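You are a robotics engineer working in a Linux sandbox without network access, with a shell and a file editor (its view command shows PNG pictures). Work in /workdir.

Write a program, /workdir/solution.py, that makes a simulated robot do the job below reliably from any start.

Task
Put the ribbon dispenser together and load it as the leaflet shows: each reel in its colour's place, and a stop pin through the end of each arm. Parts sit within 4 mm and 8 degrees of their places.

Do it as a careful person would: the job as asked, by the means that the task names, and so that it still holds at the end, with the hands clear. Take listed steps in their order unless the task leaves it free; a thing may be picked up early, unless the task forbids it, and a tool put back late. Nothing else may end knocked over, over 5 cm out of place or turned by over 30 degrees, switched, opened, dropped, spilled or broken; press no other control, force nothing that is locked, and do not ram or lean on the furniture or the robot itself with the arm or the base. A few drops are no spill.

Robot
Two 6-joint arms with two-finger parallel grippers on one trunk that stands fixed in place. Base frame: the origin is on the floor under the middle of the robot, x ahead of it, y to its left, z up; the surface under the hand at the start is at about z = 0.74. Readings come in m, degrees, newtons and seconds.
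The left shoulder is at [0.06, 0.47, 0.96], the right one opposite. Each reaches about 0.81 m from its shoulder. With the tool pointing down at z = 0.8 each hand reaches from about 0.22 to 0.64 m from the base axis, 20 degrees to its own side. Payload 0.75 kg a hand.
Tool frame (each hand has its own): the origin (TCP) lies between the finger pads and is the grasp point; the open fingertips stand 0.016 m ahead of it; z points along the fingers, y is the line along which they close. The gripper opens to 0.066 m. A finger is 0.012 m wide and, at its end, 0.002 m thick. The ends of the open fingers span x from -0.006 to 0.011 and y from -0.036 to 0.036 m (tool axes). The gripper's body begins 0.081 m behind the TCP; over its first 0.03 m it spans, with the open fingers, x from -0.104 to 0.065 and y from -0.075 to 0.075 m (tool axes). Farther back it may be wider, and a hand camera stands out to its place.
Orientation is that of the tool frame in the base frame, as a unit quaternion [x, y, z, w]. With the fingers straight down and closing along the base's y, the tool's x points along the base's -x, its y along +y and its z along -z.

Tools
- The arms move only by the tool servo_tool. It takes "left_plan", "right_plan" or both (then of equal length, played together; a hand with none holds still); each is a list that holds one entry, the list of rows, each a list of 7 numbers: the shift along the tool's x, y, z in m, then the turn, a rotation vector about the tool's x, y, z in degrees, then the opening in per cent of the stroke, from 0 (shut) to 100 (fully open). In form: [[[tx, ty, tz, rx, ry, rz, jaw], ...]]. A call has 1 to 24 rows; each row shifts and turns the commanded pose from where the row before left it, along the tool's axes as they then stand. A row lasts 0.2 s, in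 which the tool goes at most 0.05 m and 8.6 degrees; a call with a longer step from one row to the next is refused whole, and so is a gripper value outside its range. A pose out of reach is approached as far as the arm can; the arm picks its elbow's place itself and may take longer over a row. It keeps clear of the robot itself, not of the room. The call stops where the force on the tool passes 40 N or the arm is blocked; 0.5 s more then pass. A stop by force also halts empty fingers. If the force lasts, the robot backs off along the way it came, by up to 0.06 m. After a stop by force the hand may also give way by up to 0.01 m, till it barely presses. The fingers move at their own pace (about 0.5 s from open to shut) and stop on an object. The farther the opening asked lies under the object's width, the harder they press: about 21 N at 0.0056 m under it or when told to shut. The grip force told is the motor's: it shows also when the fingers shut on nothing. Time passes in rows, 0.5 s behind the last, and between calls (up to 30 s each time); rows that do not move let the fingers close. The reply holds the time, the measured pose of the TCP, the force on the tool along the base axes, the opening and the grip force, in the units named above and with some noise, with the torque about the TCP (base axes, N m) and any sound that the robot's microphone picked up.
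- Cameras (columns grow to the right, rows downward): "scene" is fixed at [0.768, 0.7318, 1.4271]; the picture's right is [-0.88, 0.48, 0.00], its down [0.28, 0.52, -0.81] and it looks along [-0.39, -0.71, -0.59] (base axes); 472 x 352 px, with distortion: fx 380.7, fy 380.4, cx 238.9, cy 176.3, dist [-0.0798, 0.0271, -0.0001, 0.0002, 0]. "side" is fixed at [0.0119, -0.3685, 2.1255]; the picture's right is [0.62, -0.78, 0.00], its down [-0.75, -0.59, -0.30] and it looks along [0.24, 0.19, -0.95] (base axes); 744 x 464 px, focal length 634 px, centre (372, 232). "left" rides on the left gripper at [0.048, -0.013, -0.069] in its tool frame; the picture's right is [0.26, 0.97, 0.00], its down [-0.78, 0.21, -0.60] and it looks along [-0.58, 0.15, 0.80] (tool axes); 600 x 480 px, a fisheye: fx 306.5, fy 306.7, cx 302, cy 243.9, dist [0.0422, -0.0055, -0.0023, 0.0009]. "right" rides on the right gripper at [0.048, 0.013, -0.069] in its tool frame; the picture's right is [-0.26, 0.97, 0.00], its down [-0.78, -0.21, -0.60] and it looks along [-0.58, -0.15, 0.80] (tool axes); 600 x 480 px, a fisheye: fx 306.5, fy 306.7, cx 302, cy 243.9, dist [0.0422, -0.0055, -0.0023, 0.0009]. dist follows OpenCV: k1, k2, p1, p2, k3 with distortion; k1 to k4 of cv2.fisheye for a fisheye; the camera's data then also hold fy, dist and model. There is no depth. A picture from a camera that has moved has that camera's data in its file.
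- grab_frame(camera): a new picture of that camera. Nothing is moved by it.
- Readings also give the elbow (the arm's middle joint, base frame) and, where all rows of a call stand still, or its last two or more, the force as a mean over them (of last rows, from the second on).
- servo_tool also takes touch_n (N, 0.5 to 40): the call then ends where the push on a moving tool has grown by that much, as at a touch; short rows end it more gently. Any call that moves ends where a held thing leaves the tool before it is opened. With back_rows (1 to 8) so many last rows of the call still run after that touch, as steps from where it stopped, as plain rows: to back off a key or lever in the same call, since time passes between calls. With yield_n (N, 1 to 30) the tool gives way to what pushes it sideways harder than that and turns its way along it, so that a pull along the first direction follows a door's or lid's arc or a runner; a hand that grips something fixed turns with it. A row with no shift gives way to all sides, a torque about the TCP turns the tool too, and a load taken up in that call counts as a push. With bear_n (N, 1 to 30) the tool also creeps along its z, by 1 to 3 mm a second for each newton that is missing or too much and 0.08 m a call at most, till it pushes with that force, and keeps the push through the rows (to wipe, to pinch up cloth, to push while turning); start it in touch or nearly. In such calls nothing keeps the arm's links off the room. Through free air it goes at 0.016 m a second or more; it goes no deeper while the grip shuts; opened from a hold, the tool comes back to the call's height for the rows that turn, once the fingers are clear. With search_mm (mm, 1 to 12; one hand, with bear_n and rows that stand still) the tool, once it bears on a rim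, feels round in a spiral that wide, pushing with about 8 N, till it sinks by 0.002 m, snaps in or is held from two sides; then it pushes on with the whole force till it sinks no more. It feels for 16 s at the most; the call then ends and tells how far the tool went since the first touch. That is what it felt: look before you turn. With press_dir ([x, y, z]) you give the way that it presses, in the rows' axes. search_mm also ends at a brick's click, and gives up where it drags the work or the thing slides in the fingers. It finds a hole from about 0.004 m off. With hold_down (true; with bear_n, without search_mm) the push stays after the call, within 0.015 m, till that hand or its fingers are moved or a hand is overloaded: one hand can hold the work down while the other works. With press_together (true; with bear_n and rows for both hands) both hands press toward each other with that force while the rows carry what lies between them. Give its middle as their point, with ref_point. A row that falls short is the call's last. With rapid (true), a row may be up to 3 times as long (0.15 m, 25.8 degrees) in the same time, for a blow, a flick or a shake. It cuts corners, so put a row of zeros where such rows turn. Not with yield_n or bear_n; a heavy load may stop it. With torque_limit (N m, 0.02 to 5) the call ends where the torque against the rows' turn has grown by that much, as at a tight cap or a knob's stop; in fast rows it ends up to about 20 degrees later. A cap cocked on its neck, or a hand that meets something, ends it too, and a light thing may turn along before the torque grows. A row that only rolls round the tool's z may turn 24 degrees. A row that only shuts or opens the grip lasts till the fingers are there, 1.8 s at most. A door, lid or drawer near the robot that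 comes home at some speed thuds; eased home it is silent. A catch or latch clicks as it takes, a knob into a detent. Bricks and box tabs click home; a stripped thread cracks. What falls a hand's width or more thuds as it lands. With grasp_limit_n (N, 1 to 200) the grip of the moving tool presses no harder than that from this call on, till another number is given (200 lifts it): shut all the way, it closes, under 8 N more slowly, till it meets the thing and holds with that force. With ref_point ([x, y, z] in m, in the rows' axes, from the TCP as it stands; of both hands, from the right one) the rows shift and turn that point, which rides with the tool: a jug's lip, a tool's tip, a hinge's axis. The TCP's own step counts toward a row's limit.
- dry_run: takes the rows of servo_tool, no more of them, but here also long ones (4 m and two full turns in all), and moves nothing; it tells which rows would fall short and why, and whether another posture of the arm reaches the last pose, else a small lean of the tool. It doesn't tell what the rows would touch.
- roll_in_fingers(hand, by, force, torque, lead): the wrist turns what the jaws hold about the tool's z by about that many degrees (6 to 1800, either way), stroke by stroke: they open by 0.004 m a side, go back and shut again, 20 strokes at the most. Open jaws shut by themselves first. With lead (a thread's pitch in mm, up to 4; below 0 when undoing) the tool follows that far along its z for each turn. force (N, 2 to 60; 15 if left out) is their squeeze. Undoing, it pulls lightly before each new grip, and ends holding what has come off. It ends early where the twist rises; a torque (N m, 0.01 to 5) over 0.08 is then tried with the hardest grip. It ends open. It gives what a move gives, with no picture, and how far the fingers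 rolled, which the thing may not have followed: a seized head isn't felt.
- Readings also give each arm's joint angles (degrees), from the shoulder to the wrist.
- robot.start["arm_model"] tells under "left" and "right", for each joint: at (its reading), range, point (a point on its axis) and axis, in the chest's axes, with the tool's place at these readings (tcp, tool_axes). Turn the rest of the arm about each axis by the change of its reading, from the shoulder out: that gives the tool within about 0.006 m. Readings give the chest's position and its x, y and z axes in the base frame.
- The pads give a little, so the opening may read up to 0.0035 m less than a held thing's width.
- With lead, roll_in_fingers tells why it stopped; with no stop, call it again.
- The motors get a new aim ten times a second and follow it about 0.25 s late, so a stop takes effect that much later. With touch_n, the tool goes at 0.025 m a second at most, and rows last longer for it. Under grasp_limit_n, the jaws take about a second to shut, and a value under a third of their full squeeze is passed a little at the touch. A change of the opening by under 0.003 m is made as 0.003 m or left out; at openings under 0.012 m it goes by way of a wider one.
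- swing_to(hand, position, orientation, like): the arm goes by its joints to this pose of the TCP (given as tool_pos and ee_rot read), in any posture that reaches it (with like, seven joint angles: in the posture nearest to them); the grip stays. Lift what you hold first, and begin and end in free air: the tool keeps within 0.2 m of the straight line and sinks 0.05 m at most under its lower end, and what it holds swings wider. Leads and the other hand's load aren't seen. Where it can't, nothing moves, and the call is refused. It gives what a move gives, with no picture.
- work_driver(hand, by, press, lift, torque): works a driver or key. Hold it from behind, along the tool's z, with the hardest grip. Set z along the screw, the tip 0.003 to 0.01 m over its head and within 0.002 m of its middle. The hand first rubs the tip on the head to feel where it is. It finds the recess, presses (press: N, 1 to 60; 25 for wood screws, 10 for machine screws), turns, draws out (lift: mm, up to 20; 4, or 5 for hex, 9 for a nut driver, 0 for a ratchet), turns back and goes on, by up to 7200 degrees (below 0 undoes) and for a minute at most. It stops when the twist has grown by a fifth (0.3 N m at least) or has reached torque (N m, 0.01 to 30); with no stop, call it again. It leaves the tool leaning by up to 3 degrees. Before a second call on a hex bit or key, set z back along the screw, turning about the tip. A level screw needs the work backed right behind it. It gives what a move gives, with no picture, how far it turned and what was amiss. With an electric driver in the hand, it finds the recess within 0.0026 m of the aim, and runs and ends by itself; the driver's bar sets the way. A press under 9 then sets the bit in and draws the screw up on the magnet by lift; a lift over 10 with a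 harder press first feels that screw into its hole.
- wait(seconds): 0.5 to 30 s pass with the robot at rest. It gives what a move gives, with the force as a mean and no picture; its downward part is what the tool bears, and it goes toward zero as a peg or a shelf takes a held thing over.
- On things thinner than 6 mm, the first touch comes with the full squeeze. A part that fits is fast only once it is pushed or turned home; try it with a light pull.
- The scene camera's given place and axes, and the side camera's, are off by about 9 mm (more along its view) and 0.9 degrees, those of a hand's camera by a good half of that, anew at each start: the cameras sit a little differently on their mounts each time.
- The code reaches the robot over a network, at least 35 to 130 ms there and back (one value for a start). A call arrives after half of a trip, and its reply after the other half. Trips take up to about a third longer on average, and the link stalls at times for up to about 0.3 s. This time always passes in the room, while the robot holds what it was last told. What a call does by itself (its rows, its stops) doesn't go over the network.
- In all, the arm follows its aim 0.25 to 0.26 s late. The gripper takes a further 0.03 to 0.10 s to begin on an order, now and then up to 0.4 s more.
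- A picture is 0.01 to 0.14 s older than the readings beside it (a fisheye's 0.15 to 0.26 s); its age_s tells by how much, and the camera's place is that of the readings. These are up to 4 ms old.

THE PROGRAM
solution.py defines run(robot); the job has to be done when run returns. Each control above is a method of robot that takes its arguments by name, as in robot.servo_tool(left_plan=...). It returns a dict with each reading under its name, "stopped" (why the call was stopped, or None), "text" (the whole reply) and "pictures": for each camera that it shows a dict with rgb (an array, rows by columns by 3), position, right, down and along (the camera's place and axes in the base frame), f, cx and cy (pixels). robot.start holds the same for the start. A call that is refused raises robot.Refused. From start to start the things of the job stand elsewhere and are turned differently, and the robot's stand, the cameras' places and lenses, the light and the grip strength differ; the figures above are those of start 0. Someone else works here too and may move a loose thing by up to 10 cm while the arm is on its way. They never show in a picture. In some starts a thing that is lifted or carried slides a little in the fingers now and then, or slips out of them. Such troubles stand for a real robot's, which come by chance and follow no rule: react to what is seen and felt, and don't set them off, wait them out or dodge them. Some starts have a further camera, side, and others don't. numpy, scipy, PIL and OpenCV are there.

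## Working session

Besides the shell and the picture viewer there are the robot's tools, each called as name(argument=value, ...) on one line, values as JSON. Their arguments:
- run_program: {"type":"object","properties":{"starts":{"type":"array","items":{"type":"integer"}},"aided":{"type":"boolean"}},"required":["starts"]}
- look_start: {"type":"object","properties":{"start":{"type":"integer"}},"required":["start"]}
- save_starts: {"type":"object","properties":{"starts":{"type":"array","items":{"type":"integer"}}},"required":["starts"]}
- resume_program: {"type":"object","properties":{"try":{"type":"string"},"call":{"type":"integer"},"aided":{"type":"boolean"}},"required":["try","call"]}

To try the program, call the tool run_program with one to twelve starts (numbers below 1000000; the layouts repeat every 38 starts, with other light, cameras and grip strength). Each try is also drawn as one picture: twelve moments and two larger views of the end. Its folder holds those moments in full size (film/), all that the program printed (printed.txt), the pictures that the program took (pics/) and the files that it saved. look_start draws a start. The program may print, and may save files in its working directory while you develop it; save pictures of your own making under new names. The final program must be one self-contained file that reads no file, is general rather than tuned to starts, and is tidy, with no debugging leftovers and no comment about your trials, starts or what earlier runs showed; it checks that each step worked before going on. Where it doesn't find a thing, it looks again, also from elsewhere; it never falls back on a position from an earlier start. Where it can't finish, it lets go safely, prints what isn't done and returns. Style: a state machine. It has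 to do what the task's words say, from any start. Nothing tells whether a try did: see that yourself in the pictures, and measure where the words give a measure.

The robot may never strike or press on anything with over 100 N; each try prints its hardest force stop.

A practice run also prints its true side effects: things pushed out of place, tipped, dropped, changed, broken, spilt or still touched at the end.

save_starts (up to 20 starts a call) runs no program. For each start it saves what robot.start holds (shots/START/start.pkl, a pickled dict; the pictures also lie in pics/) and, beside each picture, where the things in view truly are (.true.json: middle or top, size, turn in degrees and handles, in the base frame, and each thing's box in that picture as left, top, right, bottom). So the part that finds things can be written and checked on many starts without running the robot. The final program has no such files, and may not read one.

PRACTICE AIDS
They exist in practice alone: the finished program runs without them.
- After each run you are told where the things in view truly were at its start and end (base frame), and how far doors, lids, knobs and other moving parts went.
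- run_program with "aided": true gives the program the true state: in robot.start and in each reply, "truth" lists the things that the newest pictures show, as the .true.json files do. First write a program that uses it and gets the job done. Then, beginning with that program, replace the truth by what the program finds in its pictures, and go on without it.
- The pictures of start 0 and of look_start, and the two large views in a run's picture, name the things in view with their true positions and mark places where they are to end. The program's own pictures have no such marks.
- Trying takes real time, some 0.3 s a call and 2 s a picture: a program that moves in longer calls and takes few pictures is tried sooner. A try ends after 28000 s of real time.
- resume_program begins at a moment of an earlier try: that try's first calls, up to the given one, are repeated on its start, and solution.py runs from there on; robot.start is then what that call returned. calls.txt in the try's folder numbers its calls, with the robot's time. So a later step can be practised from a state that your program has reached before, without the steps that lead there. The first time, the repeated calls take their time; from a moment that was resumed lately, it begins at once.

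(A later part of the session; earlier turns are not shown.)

```bash
cd /workdir && cat src/a_geometry.py src/b_shapes.py
```

```text
"""Put the ribbon dispenser together and load it as its leaflet shows.

The hand cameras fit the known outlines of the parts. A Kalman filter keeps the place of every part and
learns the errors of both arms from the same fits. A state machine works through the leaflet's steps.
Lengths are in metres and angles in radians; a pose is a 4 x 4 matrix.
"""
import itertools

import cv2
import numpy as np
from scipy import ndimage
from scipy.optimize import linear_sum_assignment
from scipy.spatial import ConvexHull
from scipy.spatial.distance import cdist
from scipy.spatial.transform import Rotation

rad, deg, norm = np.radians, np.degrees, np.linalg.norm
X, Y, Z = np.eye(3)
MM = 0.001


# ---------------------------------------------------------------- geometry

def unit(v):
    v = np.asarray(v, float)
    return v / (norm(v, axis=-1, keepdims=True) + 1e-15)


def turn(vector):
    """The pose that turns by a rotation vector."""
    T = np.eye(4)
    T[:3, :3] = cv2.Rodrigues(np.asarray(vector, float))[0]
    return T


def shift(vector):
    T = np.eye(4)
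    T[:3, 3] = vector
    return T


def nudge(twist):
    """The pose that shifts by the first three numbers and turns by the last three."""
    T = turn(twist[3:])
    T[:3, 3] = twist[:3]
    return T


def twist_of(T):
    return np.r_[T[:3, 3], Rotation.from_matrix(T[:3, :3]).as_rotvec()]


def inverse(T):
    out = np.eye(4)
    out[:3, :3] = T[:3, :3].T
    out[:3, 3] = -T[:3, 3] @ T[:3, :3]
    return out


def apply(T, points):
    return np.asarray(points) @ T[:3, :3].T + T[:3, 3]


def adjoint(T):
    """Carries a twist from the frame T into the frame that T is given in."""
    R, (x, y, z) = T[:3, :3], T[:3, 3]
    out = np.zeros((6, 6))
    out[:3, :3] = out[3:, 3:] = R
    out[:3, 3:] = np.array([[0, -z, y], [z, 0, -x], [-y, x, 0]]) @ R
    return out


def frame(position, z, y):
    """The pose at a position with this z axis and a y axis as near to the given one as can be."""
    z = unit(z)
    y = unit(y - z * (z @ y))
    T = shift(position)
    T[:3, :3] = np.c_[np.cross(y, z), y, z]
    return T


def standing(x, y, z, yaw=0.0):
    return shift([x, y, z]) @ turn(Z * yaw)


def yaw_of(T):
    return np.arctan2(T[1, 0], T[0, 0])


def heading(angle):
    return np.array([np.cos(angle), np.sin(angle), 0.0])


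def bearing(way):
    return np.arctan2(way[1], way[0])


def wrap(angle, period=2 * np.pi):
    return (angle + period / 2) % period - period / 2


def angle_between(a, b):
    return np.arccos(np.clip(unit(a) @ unit(b), -1, 1))


def line(A, B, step, turn_step=rad(6)):
    """Poses on the straight way from A (left out) to B."""
    way, spin = B[:3, 3] - A[:3, 3], twist_of(inverse(A) @ B)[3:]
    n = int(max(1, np.ceil(norm(way) / step), np.ceil(norm(spin) / turn_step)))
    return [shift(way * k / n) @ A @ turn(spin * k / n) for k in range(1, n + 1)]


def spread(mm, degrees):
    """The covariance of a pose from deviations along and about its axes."""
    return np.diag(np.r_[np.ones(3) * mm * MM, np.ones(3) * rad(degrees)] ** 2)


# ---------------------------------------------------------------- the robot's build

SIDE = {'left': 1, 'right': -1}
OTHER = {'left': 'right', 'right': 'left'}
SHOULDER = {hand: np.array([0.06, 0.47 * s, 0.96]) for hand, s in SIDE.items()}
UPPER_ARM, FOREARM, HAND_LENGTH = np.array([0.05955, 0.0, 0.3]), 0.3, 0.1997
JOINT_AXES = (Z, Y, Y, Z, Y, Z)
JOINT_LOW, JOINT_HIGH = rad([-175, -104, 22, -175, 6, -175]), rad([175, 70, 178, 175, 126, 175])
STROKE = 0.066
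CAMERA_MOUNT = {hand: frame([0.0478, -0.0127 * s, -0.0695], [-0.5767, 0.1527 * s, 0.8026],
                            np.array([-0.7759, 0.2054 * s, -0.5965])) for hand, s in SIDE.items()}


def links(hand, q):
    """The frames of the six joints and of the tool at the joint angles q."""
    steps = (SHOULDER[hand], 0 * Z, UPPER_ARM, FOREARM * Z, 0 * Z, 0 * Z)
    frames, T = [], np.eye(4)
    for step, axis, angle in zip(steps, JOINT_AXES, q):
        T = T @ shift(step) @ turn(axis * angle)
        frames.append(T)
    return frames + [T @ shift(HAND_LENGTH * Z)]


def forward(hand, q):
    return links(hand, q)[-1]


def jacobian(hand, q):
    """The tool's twist, in its own axes, for a unit turn of each joint."""
    *joints, tool = links(hand, q)
    back = inverse(tool)
    return np.array([adjoint(back @ T)[:, 3:] @ axis for T, axis in zip(joints, JOINT_AXES)]).T


def leeway(q):
    """How far the joints are from their limits, from a stretched elbow and from a straight wrist."""
    return min((q - JOINT_LOW).min(), (JOINT_HIGH - q).min())


def solve(hand, T):
    """The joint angles (elbow up, wrist bent forward) that give the tool pose T, or None."""
    wrist = T[:3, 3] - HAND_LENGTH * T[:3, 2] - SHOULDER[hand]
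    upper, crook = norm(UPPER_ARM), np.arctan2(UPPER_ARM[0], UPPER_ARM[2])
    cosine = (wrist @ wrist - upper ** 2 - FOREARM ** 2) / (2 * upper * FOREARM)
    if abs(cosine) > 1:
        return None
    bend = np.arccos(cosine)
    waist = np.arctan2(wrist[1], wrist[0])
    lean = (np.arctan2(np.hypot(*wrist[:2]), wrist[2]) - crook
            - np.arctan2(FOREARM * np.sin(bend), upper + FOREARM * np.cos(bend)))
    M = (turn(Z * waist) @ turn(Y * (lean + bend + crook)))[:3, :3].T @ T[:3, :3]
    return np.array([waist, lean, bend + crook, np.arctan2(M[1, 2], M[0, 2]), np.arccos(np.clip(M[2, 2], -1, 1)),
                     np.arctan2(M[2, 1], -M[2, 0])])


def read_joints(reply, hand):
    """An arm's joint angles from a reply, refined by the tool's pose, which is told more finely."""
    s, told = SIDE[hand], rad(reply[hand + '_joint angles'])
    q = np.array([-s * told[0], told[1], told[3], -s * told[4], told[5], -s * told[6]])
    T = shift(reply[hand + '_tool_pos'])
    T[:3, :3] = Rotation.from_quat(reply[hand + '_ee_rot']).as_matrix()
    scale = np.repeat([10.0, 0.8], 3)
    J = jacobian(hand, q) * scale[:, None]
    return q + np.linalg.solve(J.T @ J + np.eye(6), J.T @ (scale * twist_of(inverse(forward(hand, q)) @ T)))


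def finger_corners(width, side, heights):
    """Corners of a finger's cross-sections at some distances from its tip, in the tool frame."""
    corners = []
    for h in heights:
        inner, outer = width / 2 + 0.05 * h, width / 2 + min(0.0025 + 0.42 * h, 0.028)
        corners += [[x, side * y, 0.016 - h] for y in (inner, outer)
                    for x in (max(-0.001 - 0.36 * h, -0.026), min(0.009 + 0.25 * h, 0.026))]
    return np.array(corners)


def hand_balls(width):
    """Balls (x, y, z, radius) in the tool frame that stand for the fingers, the gripper and its cameras."""
    fingers = np.vstack([finger_corners(width, s, (0, 0.008, 0.018, 0.03, 0.045, 0.06, 0.08)) for s in (1, -1)])
    body = [[x, y, -0.093, 0.013] for x in (-0.013, 0.013) for y in np.linspace(-0.063, 0.063, 7)]
    body += [[0.052, y, -0.082, 0.018] for y in (-0.012, 0.012)] + [[0.035, 0, -0.11, 0.022]]
    body += [[-0.082, 0, -0.123, 0.029], [-0.045, 0, -0.125, 0.024], [0, 0, -0.135, 0.042], [0, 0, -0.19, 0.04]]
    return np.vstack([np.c_[fingers, np.zeros(len(fingers))], body])


def arm_balls(hand, q):
    """Balls in the base frame that stand for the forearm."""
    elbow, wrist = (T[:3, 3] for T in links(hand, q)[2:4])
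    return np.c_[np.linspace(elbow, wrist, 8), np.full(8, 0.038)]


def carry(T, balls):
    return np.c_[apply(T, balls[:, :3]), balls[:, 3]]


# ---------------------------------------------------------------- the parts' shapes

TABLE, BOARD_TOP, FOOT_TOP = 0.740, 0.758, 0.768
REEL_RADIUS, HUB_RADIUS, BORE_RADIUS, REEL_WIDTH = 0.027, 0.0165, 0.00545, 0.025
PIN_RADIUS, PIN_HEAD, SHAFT_RADIUS, PIN_SHAFT = 0.006, 0.018, 0.002, 0.014
PLATE_HALF, TENON_DEPTH, ROD_RADIUS = 0.009, 0.020, 0.005
PLATE_OUTLINE = np.array([[72, 0], [72, 100], [66, 108.5], [56, 111.5], [36, 109], [-66, 60.5], [-72, 52],
                          [-72, 0]]) * MM
# Each of the upright's two rods: its y and z, and how far its holes and its ends lie from the plate's middle.
RODS = {'upper': (0.050, 0.088, 0.068, 0.078), 'lower': (-0.050, 0.043, 0.0935, 0.1035)}


def edge(points, tangents, face, other_face):
    """Samples of an edge: point, tangent, the normals of the two faces that meet there, and a weight."""
    n = len(points)
    columns = [np.broadcast_to(np.asarray(c, float), (n, 3)) for c in (points, tangents, face, other_face)]
    return np.c_[np.hstack(columns), np.full(n, min(1.0, 4.0 / n))]


def straight(a, b, n, face, other_face):
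    return edge(np.linspace(a, b, n), unit(np.subtract(b, a)), face, other_face)


def spokes(axis, n):
    u = unit(np.cross(axis, [0.3, 0.5, 0.81]))
    angles = np.linspace(0, 2 * np.pi, n, endpoint=False)[:, None]
    return np.cos(angles) * u + np.sin(angles) * np.cross(axis, u)


def ring(centre, axis, radius, n, rim=False):
    """A circle on the face whose normal is axis: a mark on that face, or the rim of a cylinder."""
    out = spokes(axis, n)
    samples = edge(centre + radius * out, np.cross(axis, out), axis, out if rim else axis)
    samples[:, 12] *= 2
    return samples


def flanks(a, b, radius, n, eye):
    """The two lines that bound a cylinder as it is seen from eye."""
    axis = unit(b - a)
    toward = eye - a - axis * (axis @ (eye - a))
    near = min(radius / (norm(toward) + 1e-9), 1.0)
    if near > 0.9:
        return []
    normals = [near * unit(toward) + s * np.sqrt(1 - near ** 2) * np.cross(axis, unit(toward)) for s in (1, -1)]
    return [straight(a + radius * m, b + radius * m, n, unit(eye - a), -unit(eye - a)) for m in normals]


def solid(points):
    """The planes (outward normal, offset) of the convex hull of some points."""
    return np.unique(ConvexHull(points).equations.round(6) + 0.0, axis=0)


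def box(low, high):
    return np.array(list(itertools.product(*zip(low, high))))


def cylinder(a, b, radius):
    rim = radius * spokes(unit(np.subtract(b, a)), 16)
    return np.vstack([a + rim, b + rim])


class Shape:
    """A part's convex pieces, and the edges that it shows to an eye given in the part's own frame."""
    round = False

    def __init__(self, *pieces):
        self.corners = np.vstack(pieces)
        self.solids = [solid(piece) for piece in pieces]
        self.radius = norm(self.corners, axis=1).max()
        self.balls = np.c_[self.corners, np.zeros(len(self.corners))]

    def edges(self, eye):
        return []

    def nearest(self, T, other):
        """Of the poses in which the part looks as it does at T, the one nearest to another pose."""
        return frame(T[:3, 3], T[:3, 2], other[:3, 1]) if self.round else T


class Slab(Shape):
    """A board or the foot, with its origin in the middle of its top. The foot's slot runs along y."""

    def __init__(self, half_x, half_y, height, slot=False):
        super().__init__(box([-half_x, -half_y, -height], [half_x, half_y, 0]))
        self.half = np.array([half_x, half_y])
        self.lines = []
        for out, along in ((X, Y), (-X, Y), (Y, X), (-Y, X)):
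            middle, reach = out * np.r_[self.half, 0], along * np.r_[self.half - 0.018, 0]
            self.lines.append(straight(middle - reach, middle + reach, 20, Z, out))
            self.lines.append(straight(middle - reach - height * Z, middle + reach - height * Z, 10, -Z, out))
            if slot:
                middle, reach = out * [0.0091, 0.030, 0], along * [0.005, 0.025, 0]
                self.lines.append(straight(middle - reach, middle + reach, 10 if out[0] else 4, Z, Z))

    def edges(self, eye):
        return self.lines

    def nearest(self, T, other):
        return T if T[:3, 0] @ other[:3, 0] > 0 else T @ turn(np.pi * Z)


class Upright(Shape):
    """Origin at the root of the tenon; x along the rods, to the right as seen from the front; z up."""

    def __init__(self):
        plate = np.array([[x, y, z] for x in (-PLATE_HALF, PLATE_HALF) for y, z in PLATE_OUTLINE])
        super().__init__(plate, box([-PLATE_HALF, -0.03, -TENON_DEPTH], [PLATE_HALF, 0.03, 0]),
                         *(cylinder([-end, y, z], [end, y, z], ROD_RADIUS) for y, z, _, end in RODS.values()))
        self.lines = []
        for s in (1, -1):
            for a, b, n, out in (((72, 5), (72, 94), 12, Y), ((-72, 5), (-72, 47), 7, -Y),
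                                 ((-58, 64.5), (32, 107.5), 16, unit([0, -0.477, 1])),
                                 ((35, 0), (68, 0), 5, -Z), ((-35, 0), (-68, 0), 5, -Z),
                                 ((30, -4), (30, -16), 3, Y), ((-30, -4), (-30, -16), 3, -Y),
                                 ((-25, -20), (25, -20), 7, -Z)):
                ends = [np.r_[s * PLATE_HALF, np.array(p) * MM] for p in (a, b)]
                self.lines.append(straight(*ends, n, s * X, out))

    def edges(self, eye):
        found = list(self.lines)
        for (y, z, hole, end), s in itertools.product(RODS.values(), (1, -1)):
            tip = np.array([s * end, y, z])
            found += flanks(np.array([s * 0.014, y, z]), tip - s * 0.003 * X, ROD_RADIUS, 12, eye)
            if norm(eye - tip) < 0.2:
                found.append(ring(tip - s * MM * X, s * X, ROD_RADIUS, 10))
                out = spokes(Z, 10)
                rim = 0.0021 * out + [s * hole, 0, 0]
                rim[:, 2] = np.sqrt(ROD_RADIUS ** 2 - rim[:, 1] ** 2)
                up = unit(rim * [0, 1, 1])
                found.append(edge(rim + [0, y, z], np.cross(up, out), up, up))
        return found


class Reel(Shape):
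    """Origin in its middle, z along its bore."""
    round = True

    def __init__(self):
        super().__init__(cylinder(-REEL_WIDTH / 2 * Z, REEL_WIDTH / 2 * Z, REEL_RADIUS))
        self.lines = [ring(s * REEL_WIDTH / 2 * Z, s * Z, radius, n, radius == REEL_RADIUS) for s in (1, -1)
                      for radius, n in ((BORE_RADIUS, 12), (HUB_RADIUS, 24), (REEL_RADIUS, 24))]

    def edges(self, eye):
        return self.lines + flanks(-0.009 * Z, 0.009 * Z, REEL_RADIUS, 4, eye)


class Pin(Shape):
    """Origin under the head, z from the shaft to the head."""
    round = True

    def __init__(self):
        head = np.vstack([cylinder(0 * Z, (PIN_HEAD - 0.0015) * Z, PIN_RADIUS), PIN_HEAD * Z + 0.0045 * spokes(Z, 16)])
        super().__init__(head, cylinder(-PIN_SHAFT * Z, 0 * Z, SHAFT_RADIUS))
        self.lines = [ring(PIN_HEAD * Z, Z, 0.0045, 16), ring(0 * Z, -Z, PIN_RADIUS, 20, True),
                      ring(-PIN_SHAFT * Z, -Z, SHAFT_RADIUS, 12, True)]

    def edges(self, eye):
        return (self.lines + flanks(0.001 * Z, (PIN_HEAD - 0.003) * Z, PIN_RADIUS, 6, eye)
                + flanks(-(PIN_SHAFT - 0.002) * Z, -0.002 * Z, SHAFT_RADIUS, 6, eye))


class Fingers(Shape):
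    """Both fingers at some opening, in the tool frame, with the edges that the hand's own camera sees."""

    def __init__(self, width):
        super().__init__(*(finger_corners(width, s, (0, 0.03, 0.06, 0.095)) for s in (1, -1)))
        self.lines = []
        for s in (1, -1):
            near, far = np.array([0.0091, s * width / 2, 0.015]), np.array([-0.0005, s * width / 2, 0.015])
            outer = near + s * 0.0025 * Y
            for a, way, n in ((near, far - near, 5), (far, 0.04 * np.array([-0.3527, s * 0.0968, -1]), 14),
                              (outer, 0.03 * np.array([0.205, s * 0.4172, -1]), 14)):
                margin = 0.2 if n == 5 else 0.08
                self.lines.append(straight(a + margin * way, a + (1 - margin) * way, n, X - Z, Z - X))

    def edges(self, eye):
        return self.lines


FOOT, BOARD = Slab(0.105, 0.090, 0.028, slot=True), Slab(0.150, 0.120, 0.018)
UPRIGHT, REEL, PIN = Upright(), Reel(), Pin()
TRUNK = solid(box([-0.3, -0.7, 0], [0.18, 0.7, 0.84]))
```

```bash
cd /workdir && cat src/c_vision.py src/d_world.py
```

```text
# ---------------------------------------------------------------- pictures

class View:
    """A picture from a hand's fisheye camera, with that arm's joint angles and opening."""

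    def __init__(self, picture, hand, joints, width):
        self.hand, self.joints, self.width = hand, joints, width
        self.rgb = picture['rgb']
        self.lab = cv2.cvtColor(self.rgb.astype(np.float32) / 255, cv2.COLOR_RGB2Lab)
        self.centre = np.float32([picture['cx'], picture['cy']])
        self.focal, self.lens = np.float32([picture['f'], picture['fy']]), np.float32([*picture['dist'][::-1], 1])
        self.size = np.array(self.rgb.shape[1::-1])
        self.ridges = {}

    def project(self, points):
        """Pixels of points given in the camera's frame."""
        off = np.hypot(points[..., 0], points[..., 1]) + 1e-12
        angle = np.minimum(np.arctan2(off, points[..., 2]), 1.6)
        return self.centre + self.focal * points[..., :2] * (angle * np.polyval(self.lens, angle ** 2) / off)[..., None]

    def inside(self, pixels):
        return (((pixels > 6) & (pixels < self.size - 7)).all(-1)
                & (norm((pixels - self.centre) / self.focal, axis=-1) < 1.08))

    def sample(self, image, pixels):
        """Values of an image at a two-dimensional array of pixels."""
        pixels = pixels.astype(np.float32)
        return cv2.remap(image, pixels[..., 0], pixels[..., 1], cv2.INTER_LINEAR, borderMode=cv2.BORDER_REPLICATE)

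    def cells(self, points, tangents):
        """Where in the ridge maps some edge samples fall: direction, row and column."""
        pixels = self.project(points)
        ahead = self.project(points + 5e-4 * tangents) - pixels
        direction = np.round(np.arctan2(ahead[..., 0], -ahead[..., 1]) / (np.pi / 8)).astype(int) % 8
        u, v = np.clip(pixels + 0.5, 0, self.size - 1).astype(int).transpose(2, 0, 1)
        return direction, v, u

    def channels(self, shape):
        """The image in which a shape's edges are sought: the dark fingers need no colour."""
        if isinstance(shape, Fingers):
            return np.dstack([self.rgb.max(2).clip(50, 130).astype(np.float32)] * 3) / 3
        return self.lab * np.float32([1, 1.5, 1.5])

    def ridge_maps(self, shape, blur):
        """For eight directions of an edge's normal: how surely such an edge runs within about blur pixels."""
        key = isinstance(shape, Fingers)
        if (key, 0) not in self.ridges:
            image = cv2.GaussianBlur(self.channels(shape), (0, 0), 1.0)
            gx, gy = (cv2.Sobel(image, -1, *order) / 8 for order in ((1, 0), (0, 1)))
            xx, xy, yy = (gx * gx).sum(2), (gx * gy).sum(2), (gy * gy).sum(2)
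            direction, strength = np.arctan2(2 * xy, xx - yy), (xx + yy) / (xx + yy + 4.0)
            self.ridges[key, 0] = [strength * np.maximum(np.cos(direction - k * np.pi / 4), 0) ** 2 for k in range(8)]
        if (key, blur) not in self.ridges:
            disc = cv2.getStructuringElement(cv2.MORPH_ELLIPSE, (2 * blur - 1,) * 2)
            self.ridges[key, blur] = np.array([cv2.GaussianBlur(cv2.dilate(m, disc), (0, 0), 0.6 * blur)
                                               for m in self.ridges[key, 0]])
        return self.ridges[key, blur]


def behind(points, T, planes, shrink):
    """Which points a convex solid at the pose T hides from an eye at the origin."""
    normals = planes[:, :3] @ T[:3, :3].T
    start = planes[:, 3] - normals @ T[:3, 3] + shrink
    end = points @ normals.T + start
    cut = start / (start - end + 1e-15)
    enter = np.where((start > 0) & (end <= 0), cut, 0).max(1)
    leave = np.where((start <= 0) & (end > 0), cut, 1).min(1)
    return (enter < leave) & ~((start > 0) & (end > 0)).any(1)


class Screens:
    """What may hide things from a camera: convex solids and balls, in the camera's frame."""

    def __init__(self, solids, balls):
        self.solids, self.balls = solids, balls

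    def hide(self, points):
        hidden = np.zeros(len(points), bool)
        for T, planes, shrink in self.solids:
            hidden |= behind(points, T, planes, shrink)
        if len(self.balls):
            depth = self.balls[:, :3] @ unit(points).T
            miss = (self.balls[:, :3] ** 2).sum(1)[:, None] - depth ** 2
            hidden |= ((miss < self.balls[:, 3:] ** 2) & (depth > 0) & (depth < norm(points, axis=1))).any(0)
        return hidden


class Outline:
    """The samples of a shape's edges that a view should show if the shape is at T in the camera's frame."""

    def __init__(self, view, shape, T, screens):
        self.view, self.shape = view, shape
        eye = inverse(T)[:3, 3]
        groups = shape.edges(eye)
        samples = np.vstack(groups)
        group = np.repeat(np.arange(len(groups)), [len(g) for g in groups])
        pitch = np.array([norm(g[1, :3] - g[0, :3]) for g in groups])[group]
        sight = unit(eye - samples[:, :3])
        facing = np.c_[(sight * samples[:, 6:9]).sum(1), (sight * samples[:, 9:12]).sum(1)]
        crease = (facing.min(1) > 0) & ((samples[:, 6:9] * samples[:, 9:12]).sum(1) < 0.9)
        self.points, self.tangents = samples[:, :3], samples[:, 3:6]
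        points = apply(T, self.points)
        keep = (facing.max(1) > 0.1) & view.inside(view.project(points))
        if not isinstance(shape, Fingers):
            own = Screens([(T, planes, 0.0008) for planes in shape.solids], [])
            keep[keep] = ~own.hide(points[keep])
            keep[keep] = ~screens.hide(points[keep])
        self.points, self.tangents, self.weights = self.points[keep], self.tangents[keep], samples[keep, 12]
        self.crease, group = crease[keep], group[keep]
        pixels, normals = self.pixels(T)
        apart = pixels[None] - pixels[:, None]
        across = np.abs((apart * normals[:, None]).sum(2))
        along = np.abs((apart * (normals[:, ::-1] * [1, -1])[:, None]).sum(2))
        pitch = pitch[keep] * view.focal[0] / norm(points[keep], axis=1)
        beside = (np.abs(normals @ normals.T) > 0.9) & (along < 0.6 * pitch + 1) & (group[:, None] != group)
        beside &= self.crease[:, None] | ~self.crease
        self.clear = ~(beside & (across < 3.5)).any(1)

    def pixels(self, T):
        """The samples' pixels and the edges' normals in the picture."""
        pixels = self.view.project(apply(T, self.points))
        ahead = self.view.project(apply(T, self.points + 1e-4 * self.tangents))
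        return pixels, unit(ahead - pixels)[:, ::-1] * [1, -1]

    def slopes(self, T, normals):
        """How far each sample moves across its edge, in pixels, for a unit twist of the shape."""
        here = self.view.project(apply(T, self.points))
        return np.array([((self.view.project(apply(T @ nudge(1e-5 * d), self.points)) - here) * normals).sum(1)
                         for d in np.eye(6)]).T / 1e-5

    def scores(self, T, twists, blur):
        """How well the picture's edges agree with the outline for each of many twists of the shape."""
        turns = Rotation.from_rotvec(twists[:, 3:]).as_matrix()
        points = apply(T, np.einsum('kij,nj->kni', turns, self.points) + twists[:, None, :3])
        cells = self.view.cells(points, np.einsum('kij,nj->kni', T[:3, :3] @ turns, self.tangents))
        weights = self.weights * np.where(self.crease, 0.4, 1.0)
        return self.view.ridge_maps(self.shape, blur)[cells] @ weights / weights.sum()

    def measure(self, image, T, reach):
        """The nearest strong edge across each sample: its offset and its steepness."""
        pixels, normals = self.pixels(T)
        steps = np.arange(-reach - 3, reach + 3.01, 0.5)
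        across = pixels[:, None] + steps[:, None] * normals[:, None]
        along = (normals[:, ::-1] * [1, -1])[:, None]
        profile = sum(self.view.sample(image, across + k * along) for k in (-1.5, -0.5, 0.5, 1.5)) / 4
        steep = norm(ndimage.gaussian_filter1d(profile, 1.8, axis=1, order=1), axis=2) * 2
        peak = (steep[:, 1:-1] >= steep[:, :-2]) & (steep[:, 1:-1] > steep[:, 2:]) & (np.abs(steps[1:-1]) <= reach)
        best = (steep[:, 1:-1] * peak * np.exp(-0.6 * (steps[1:-1] / reach) ** 2)).argmax(1)
        rows = np.arange(len(pixels))
        a, b, c = (steep[rows, best + k] for k in range(3))
        offsets = steps[best + 1] + np.clip(0.25 * (a - c) / (a - 2 * b + c - 1e-9), -0.25, 0.25)
        return normals, offsets, b * peak[rows, best]


def search(outline, T, covariance, blur, random):
    """The twist within a covariance at which an outline agrees best with the picture, from coarse to fine."""
    values, vectors = np.linalg.eigh(covariance)
    root = vectors * np.sqrt(values.clip(0))
    tries = random.standard_normal((2500, 6)) * 1.3
    tries[0] = 0
    for step, scale in ((0.4, blur), (0.2, (blur + 1) // 2), (0.1, (blur + 3) // 4), (0.04, 1), (0.0, 1)):
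        merit = outline.scores(T, tries @ root.T, scale) - 0.004 * (tries ** 2).sum(1)
        best = tries[np.argsort(-merit)[:30]]
        tries = np.vstack([best, np.repeat(best, 25, 0) + step * random.standard_normal((750, 6))])
    return root @ best[0]


class Fit:
    """A shape fitted to a view, from a guess T of its pose in the camera's frame and that guess's covariance."""

    def __init__(self, view, shape, T, covariance, screens, random, doubt=None, start=None):
        self.twist, self.prior, self.covariance = np.zeros(6), covariance, covariance
        self.support = self.evidence = self.surprise = 0.0
        if start is not None:
            self.twist = start
        else:
            outline = Outline(view, shape, T, screens)
            if len(outline.points) < 8:
                return
            doubt = covariance if doubt is None else doubt
            slopes = outline.slopes(T, outline.pixels(T)[1])
            blur = np.percentile(np.sqrt(((slopes @ doubt) * slopes).sum(1)), 80)
            if blur > 1.8:
                self.twist = search(outline, T, doubt, int(np.clip(blur / 2.5, 1, 8)), random)
        image, prior = view.channels(shape), np.linalg.inv(covariance)
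        for reach, anew in ((4.0, self.twist.any()), (3.0, False), (2.0, True), (2.0, False)):
            now = T @ nudge(self.twist)
            if anew:
                outline = Outline(view, shape, now, screens)
                if outline.clear.sum() < 8:
                    return
            normals, offsets, steepness = outline.measure(image, now, reach)
            slopes = outline.slopes(now, normals)
            weights = outline.weights * outline.clear * np.clip((steepness - 0.7) / 3, 0, 1) / 0.3 ** 2
            step = np.zeros(6)
            for scale in (reach / 2, reach / 3, reach / 4):
                trust = weights / (1 + ((offsets - slopes @ step) / scale) ** 2) ** 2
                information = prior + slopes.T @ (slopes * trust[:, None])
                step = np.linalg.solve(information, slopes.T @ (trust * offsets) - prior @ self.twist)
            self.twist = twist_of(nudge(self.twist) @ nudge(step))
        self.pose, self.covariance = T @ nudge(self.twist), np.linalg.inv(information)
        self.outline, self.met = outline, (np.abs(offsets - slopes @ step) < 0.9) & (steepness > 1.2)
        counted = outline.weights * outline.clear * np.where(outline.crease, 0.3, 1.0)
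        self.evidence = counted.sum()
        self.support = counted @ self.met / self.evidence
        self.surprise = self.twist @ prior @ self.twist


# ---------------------------------------------------------------- the estimate of robot and parts

FIT_ERROR = spread(0.12, 0.12)
WANDER = spread(0.5, 0.12)


def standing_doubt(shape, mm, degrees):
    """The covariance of a part that stands flat at a known level."""
    return spread(np.array([mm, mm, 0.5]), np.array([0.15, 0.15, 0.1 if shape.round else degrees]))


def sliding(mm, degrees):
    """The covariance of a slide over a level top."""
    return spread(np.array([mm, mm, 0]), np.array([0, 0, degrees]))


class Node:
    """A frame whose pose in its parent's frame is part of the filter's state."""

    def __init__(self, name, parent, pose, columns, shape=None):
        self.name, self.parent, self.pose, self.columns, self.shape = name, parent, pose, columns, shape
        self.lost = False


class Chain:
    """An arm's joints as a frame: their readings are known, their offsets are part of the filter's state."""

    def __init__(self, hand, parent, columns):
        self.hand, self.parent, self.columns = hand, parent, columns
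        self.joints, self.offsets, self.width = np.zeros(6), np.zeros(6), STROKE

    @property
    def pose(self):
        return forward(self.hand, self.joints + self.offsets)


class World:
    """A Kalman filter over a tree of frames: the arms' errors, the cameras' mounts and the parts' poses."""

    def __init__(self):
        self.covariance, self.nodes, self.parts, self.fences = np.zeros((0, 0)), [], [], []
        self.random = np.random.default_rng(0)
        self.chain, self.tool, self.camera = {}, {}, {}
        for hand, s in SIDE.items():
            base = self.add(hand + ' base', None, np.eye(4), spread(1.5 * (1 + 0.3 * s), 0.05))
            self.chain[hand] = Chain(hand, base, self.grow(np.diag(rad([0.8, 1, 1.2, 2, 2.5, 2.5]) ** 2)))
            self.tool[hand] = self.add(hand + ' tool', self.chain[hand], np.eye(4), WANDER)
            self.camera[hand] = self.add(hand + ' camera', self.tool[hand], CAMERA_MOUNT[hand],
                                         spread(np.array([3.5, 3.5, 6]), 0.45))

    def grow(self, covariance):
        n = len(self.covariance)
        self.covariance = np.pad(self.covariance, (0, 6))
        self.covariance[n:, n:] = covariance
        return slice(n, n + 6)

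    def add(self, name, parent, pose, covariance, shape=None):
        node = Node(name, parent, pose, self.grow(covariance), shape)
        self.nodes.append(node)
        if shape is not None:
            self.parts.append(node)
        return node

    def discard(self, part):
        self.parts.remove(part)
        self.nodes.remove(part)
        self.covariance = np.delete(np.delete(self.covariance, part.columns, 0), part.columns, 1)
        for node in self.nodes:
            if node.columns.start > part.columns.start:
                node.columns = slice(node.columns.start - 6, node.columns.start)

    def pose(self, node, within=None):
        T = np.eye(4)
        while node is not None:
            T, node = node.pose @ T, node.parent
        return T if within is None else inverse(self.pose(within)) @ T

    def slope(self, node, within=None):
        """How a frame's pose, in the base frame or within another frame, depends on the filter's state."""
        J, T, link = np.zeros((6, len(self.covariance))), np.eye(4), node
        while link is not None:
            own = jacobian(link.hand, link.joints + link.offsets) if isinstance(link, Chain) else np.eye(6)
            J[:, link.columns] = adjoint(inverse(T)) @ own
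            T, link = link.pose @ T, link.parent
        return J if within is None else J - adjoint(inverse(T) @ self.pose(within)) @ self.slope(within)

    def doubt(self, node, within=None):
        J = self.slope(node, within)
        return J @ self.covariance @ J.T

    def correct(self, J, prior, twist, posterior):
        """Takes in that a pose with the slope J and the covariance prior was found at twist, with posterior."""
        gain = self.covariance @ J.T @ np.linalg.inv(prior)
        self.covariance = self.covariance - gain @ (prior - posterior) @ gain.T
        self.covariance = (self.covariance + self.covariance.T) / 2
        change = gain @ twist
        for node in self.nodes:
            node.pose = node.pose @ nudge(change[node.columns])
        for chain in self.chain.values():
            chain.offsets = chain.offsets + change[chain.columns]

    def impose(self, node, within, pose, covariance):
        """Takes in that a frame is known to be at this pose within another, as far as the covariance says."""
        J = self.slope(node, within)
        prior = J @ self.covariance @ J.T + 1e-12 * np.eye(6)
        gain = prior @ np.linalg.inv(prior + covariance)
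        self.correct(J, prior, gain @ twist_of(inverse(self.pose(node, within)) @ pose), prior - gain @ prior)

    def loosen(self, node, covariance):
        self.covariance[node.columns, node.columns] += covariance

    def put(self, node, parent, pose, covariance):
        """Forgets what was known of a frame's pose and starts from a new guess."""
        node.parent, node.pose, node.lost = parent, pose, False
        self.covariance[node.columns] = self.covariance[:, node.columns] = 0
        self.loosen(node, covariance)

    def attach(self, node, parent, covariance):
        """From now on a frame moves with another; in being taken over it may shift by the covariance."""
        F = np.eye(len(self.covariance))
        F[node.columns] = self.slope(node, parent)
        node.pose, node.parent = self.pose(node, parent), parent
        self.covariance = F @ self.covariance @ F.T
        self.loosen(node, covariance)

    def track(self, hand, joints, width):
        """Takes in an arm's readings. The errors that its offsets don't explain change as the arm moves."""
        chain, tool = self.chain[hand], self.tool[hand]
        kept = np.exp(-norm(joints - chain.joints) / 1.0)
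        chain.joints, chain.width = joints, width
        tool.pose = nudge(kept * twist_of(tool.pose))
        self.covariance[tool.columns] *= kept
        self.covariance[:, tool.columns] *= kept
        self.loosen(tool, (1 - kept ** 2) * WANDER)

    def tool_at(self, hand, joints):
        """Where the tool truly is when the joints read these angles."""
        chain = self.chain[hand]
        return chain.parent.pose @ forward(hand, joints + chain.offsets) @ self.tool[hand].pose

    def joints_for(self, hand, T, margin=rad(2)):
        """What the joints read when the tool truly is at T, or None if that is out of reach."""
        chain = self.chain[hand]
        joints = solve(hand, inverse(chain.parent.pose) @ T @ inverse(self.tool[hand].pose))
        if joints is None or leeway(joints - chain.offsets) < margin:
            return None
        return joints - chain.offsets

    def screens(self, hand, but=None, parts=True, camera=None):
        """What may hide something from a hand's camera: the robot, the table and all parts but one."""
        back = inverse(self.pose(self.camera[hand]) if camera is None else camera)
        solids = [(back, np.array([[0, 0, 1, -TABLE]]), 0.002)]
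        for part in self.parts if parts else ():
            if part is not but and not part.lost:
                solids += [(back @ self.pose(part), planes, 0.0008) for planes in part.shape.solids]
        shrink = 0.0005 if but is not None and but.parent is self.tool[hand] else -0.0015
        solids += [(inverse(self.camera[hand].pose), planes, shrink) for planes in Fingers(self.chain[hand].width).solids]
        far = self.chain[OTHER[hand]]
        tool = back @ self.pose(self.tool[far.hand])
        solids += [(tool, planes, -0.0015) for planes in Fingers(far.width).solids]
        balls = np.vstack([carry(tool, hand_balls(far.width)), carry(back, arm_balls(far.hand, far.joints))])
        return Screens(solids, balls[balls[:, 3] > 0] * [1, 1, 1, 1.25])

    def fit(self, view, part, shape=None, doubt=None, guess=None):
        """Fits a part to a view, searching within a doubt or starting from a guess in the camera's frame."""
        camera = self.camera[view.hand]
        T, J = self.pose(part, camera), self.slope(part, camera)
        start = None if guess is None else twist_of(inverse(T) @ part.shape.nearest(guess, T))
        fit = Fit(view, shape or part.shape, T, J @ self.covariance @ J.T + FIT_ERROR, self.screens(view.hand, part),
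                  self.random, doubt, start)
        fit.slope = J
        return fit

    def accept(self, fit, least=0.55):
        """Takes a fit in if it is good. Gives True, False, or None if the part is out of sight."""
        if fit.evidence < 6:
            return None
        if fit.support < least or fit.surprise > 30:
            return False
        self.correct(fit.slope, fit.prior, fit.twist, fit.covariance)
        return True

    def observe(self, view, part, least=0.55):
        place = self.pose(part, self.camera[view.hand])[:3, 3]
        if angle_between(place, Z) > 1.1 + np.arctan2(part.shape.radius, norm(place)):
            return None
        return self.accept(self.fit(view, part), least)

    def begin(self, view):
        """Makes the view's readings the current ones, with the noise that they have."""
        self.track(view.hand, view.joints, view.width)
        self.loosen(self.tool[view.hand], spread(0.1, 0.05))

    def observe_fingers(self, view):
        return self.accept(self.fit(view, self.tool[view.hand], Fingers(view.width)))
```

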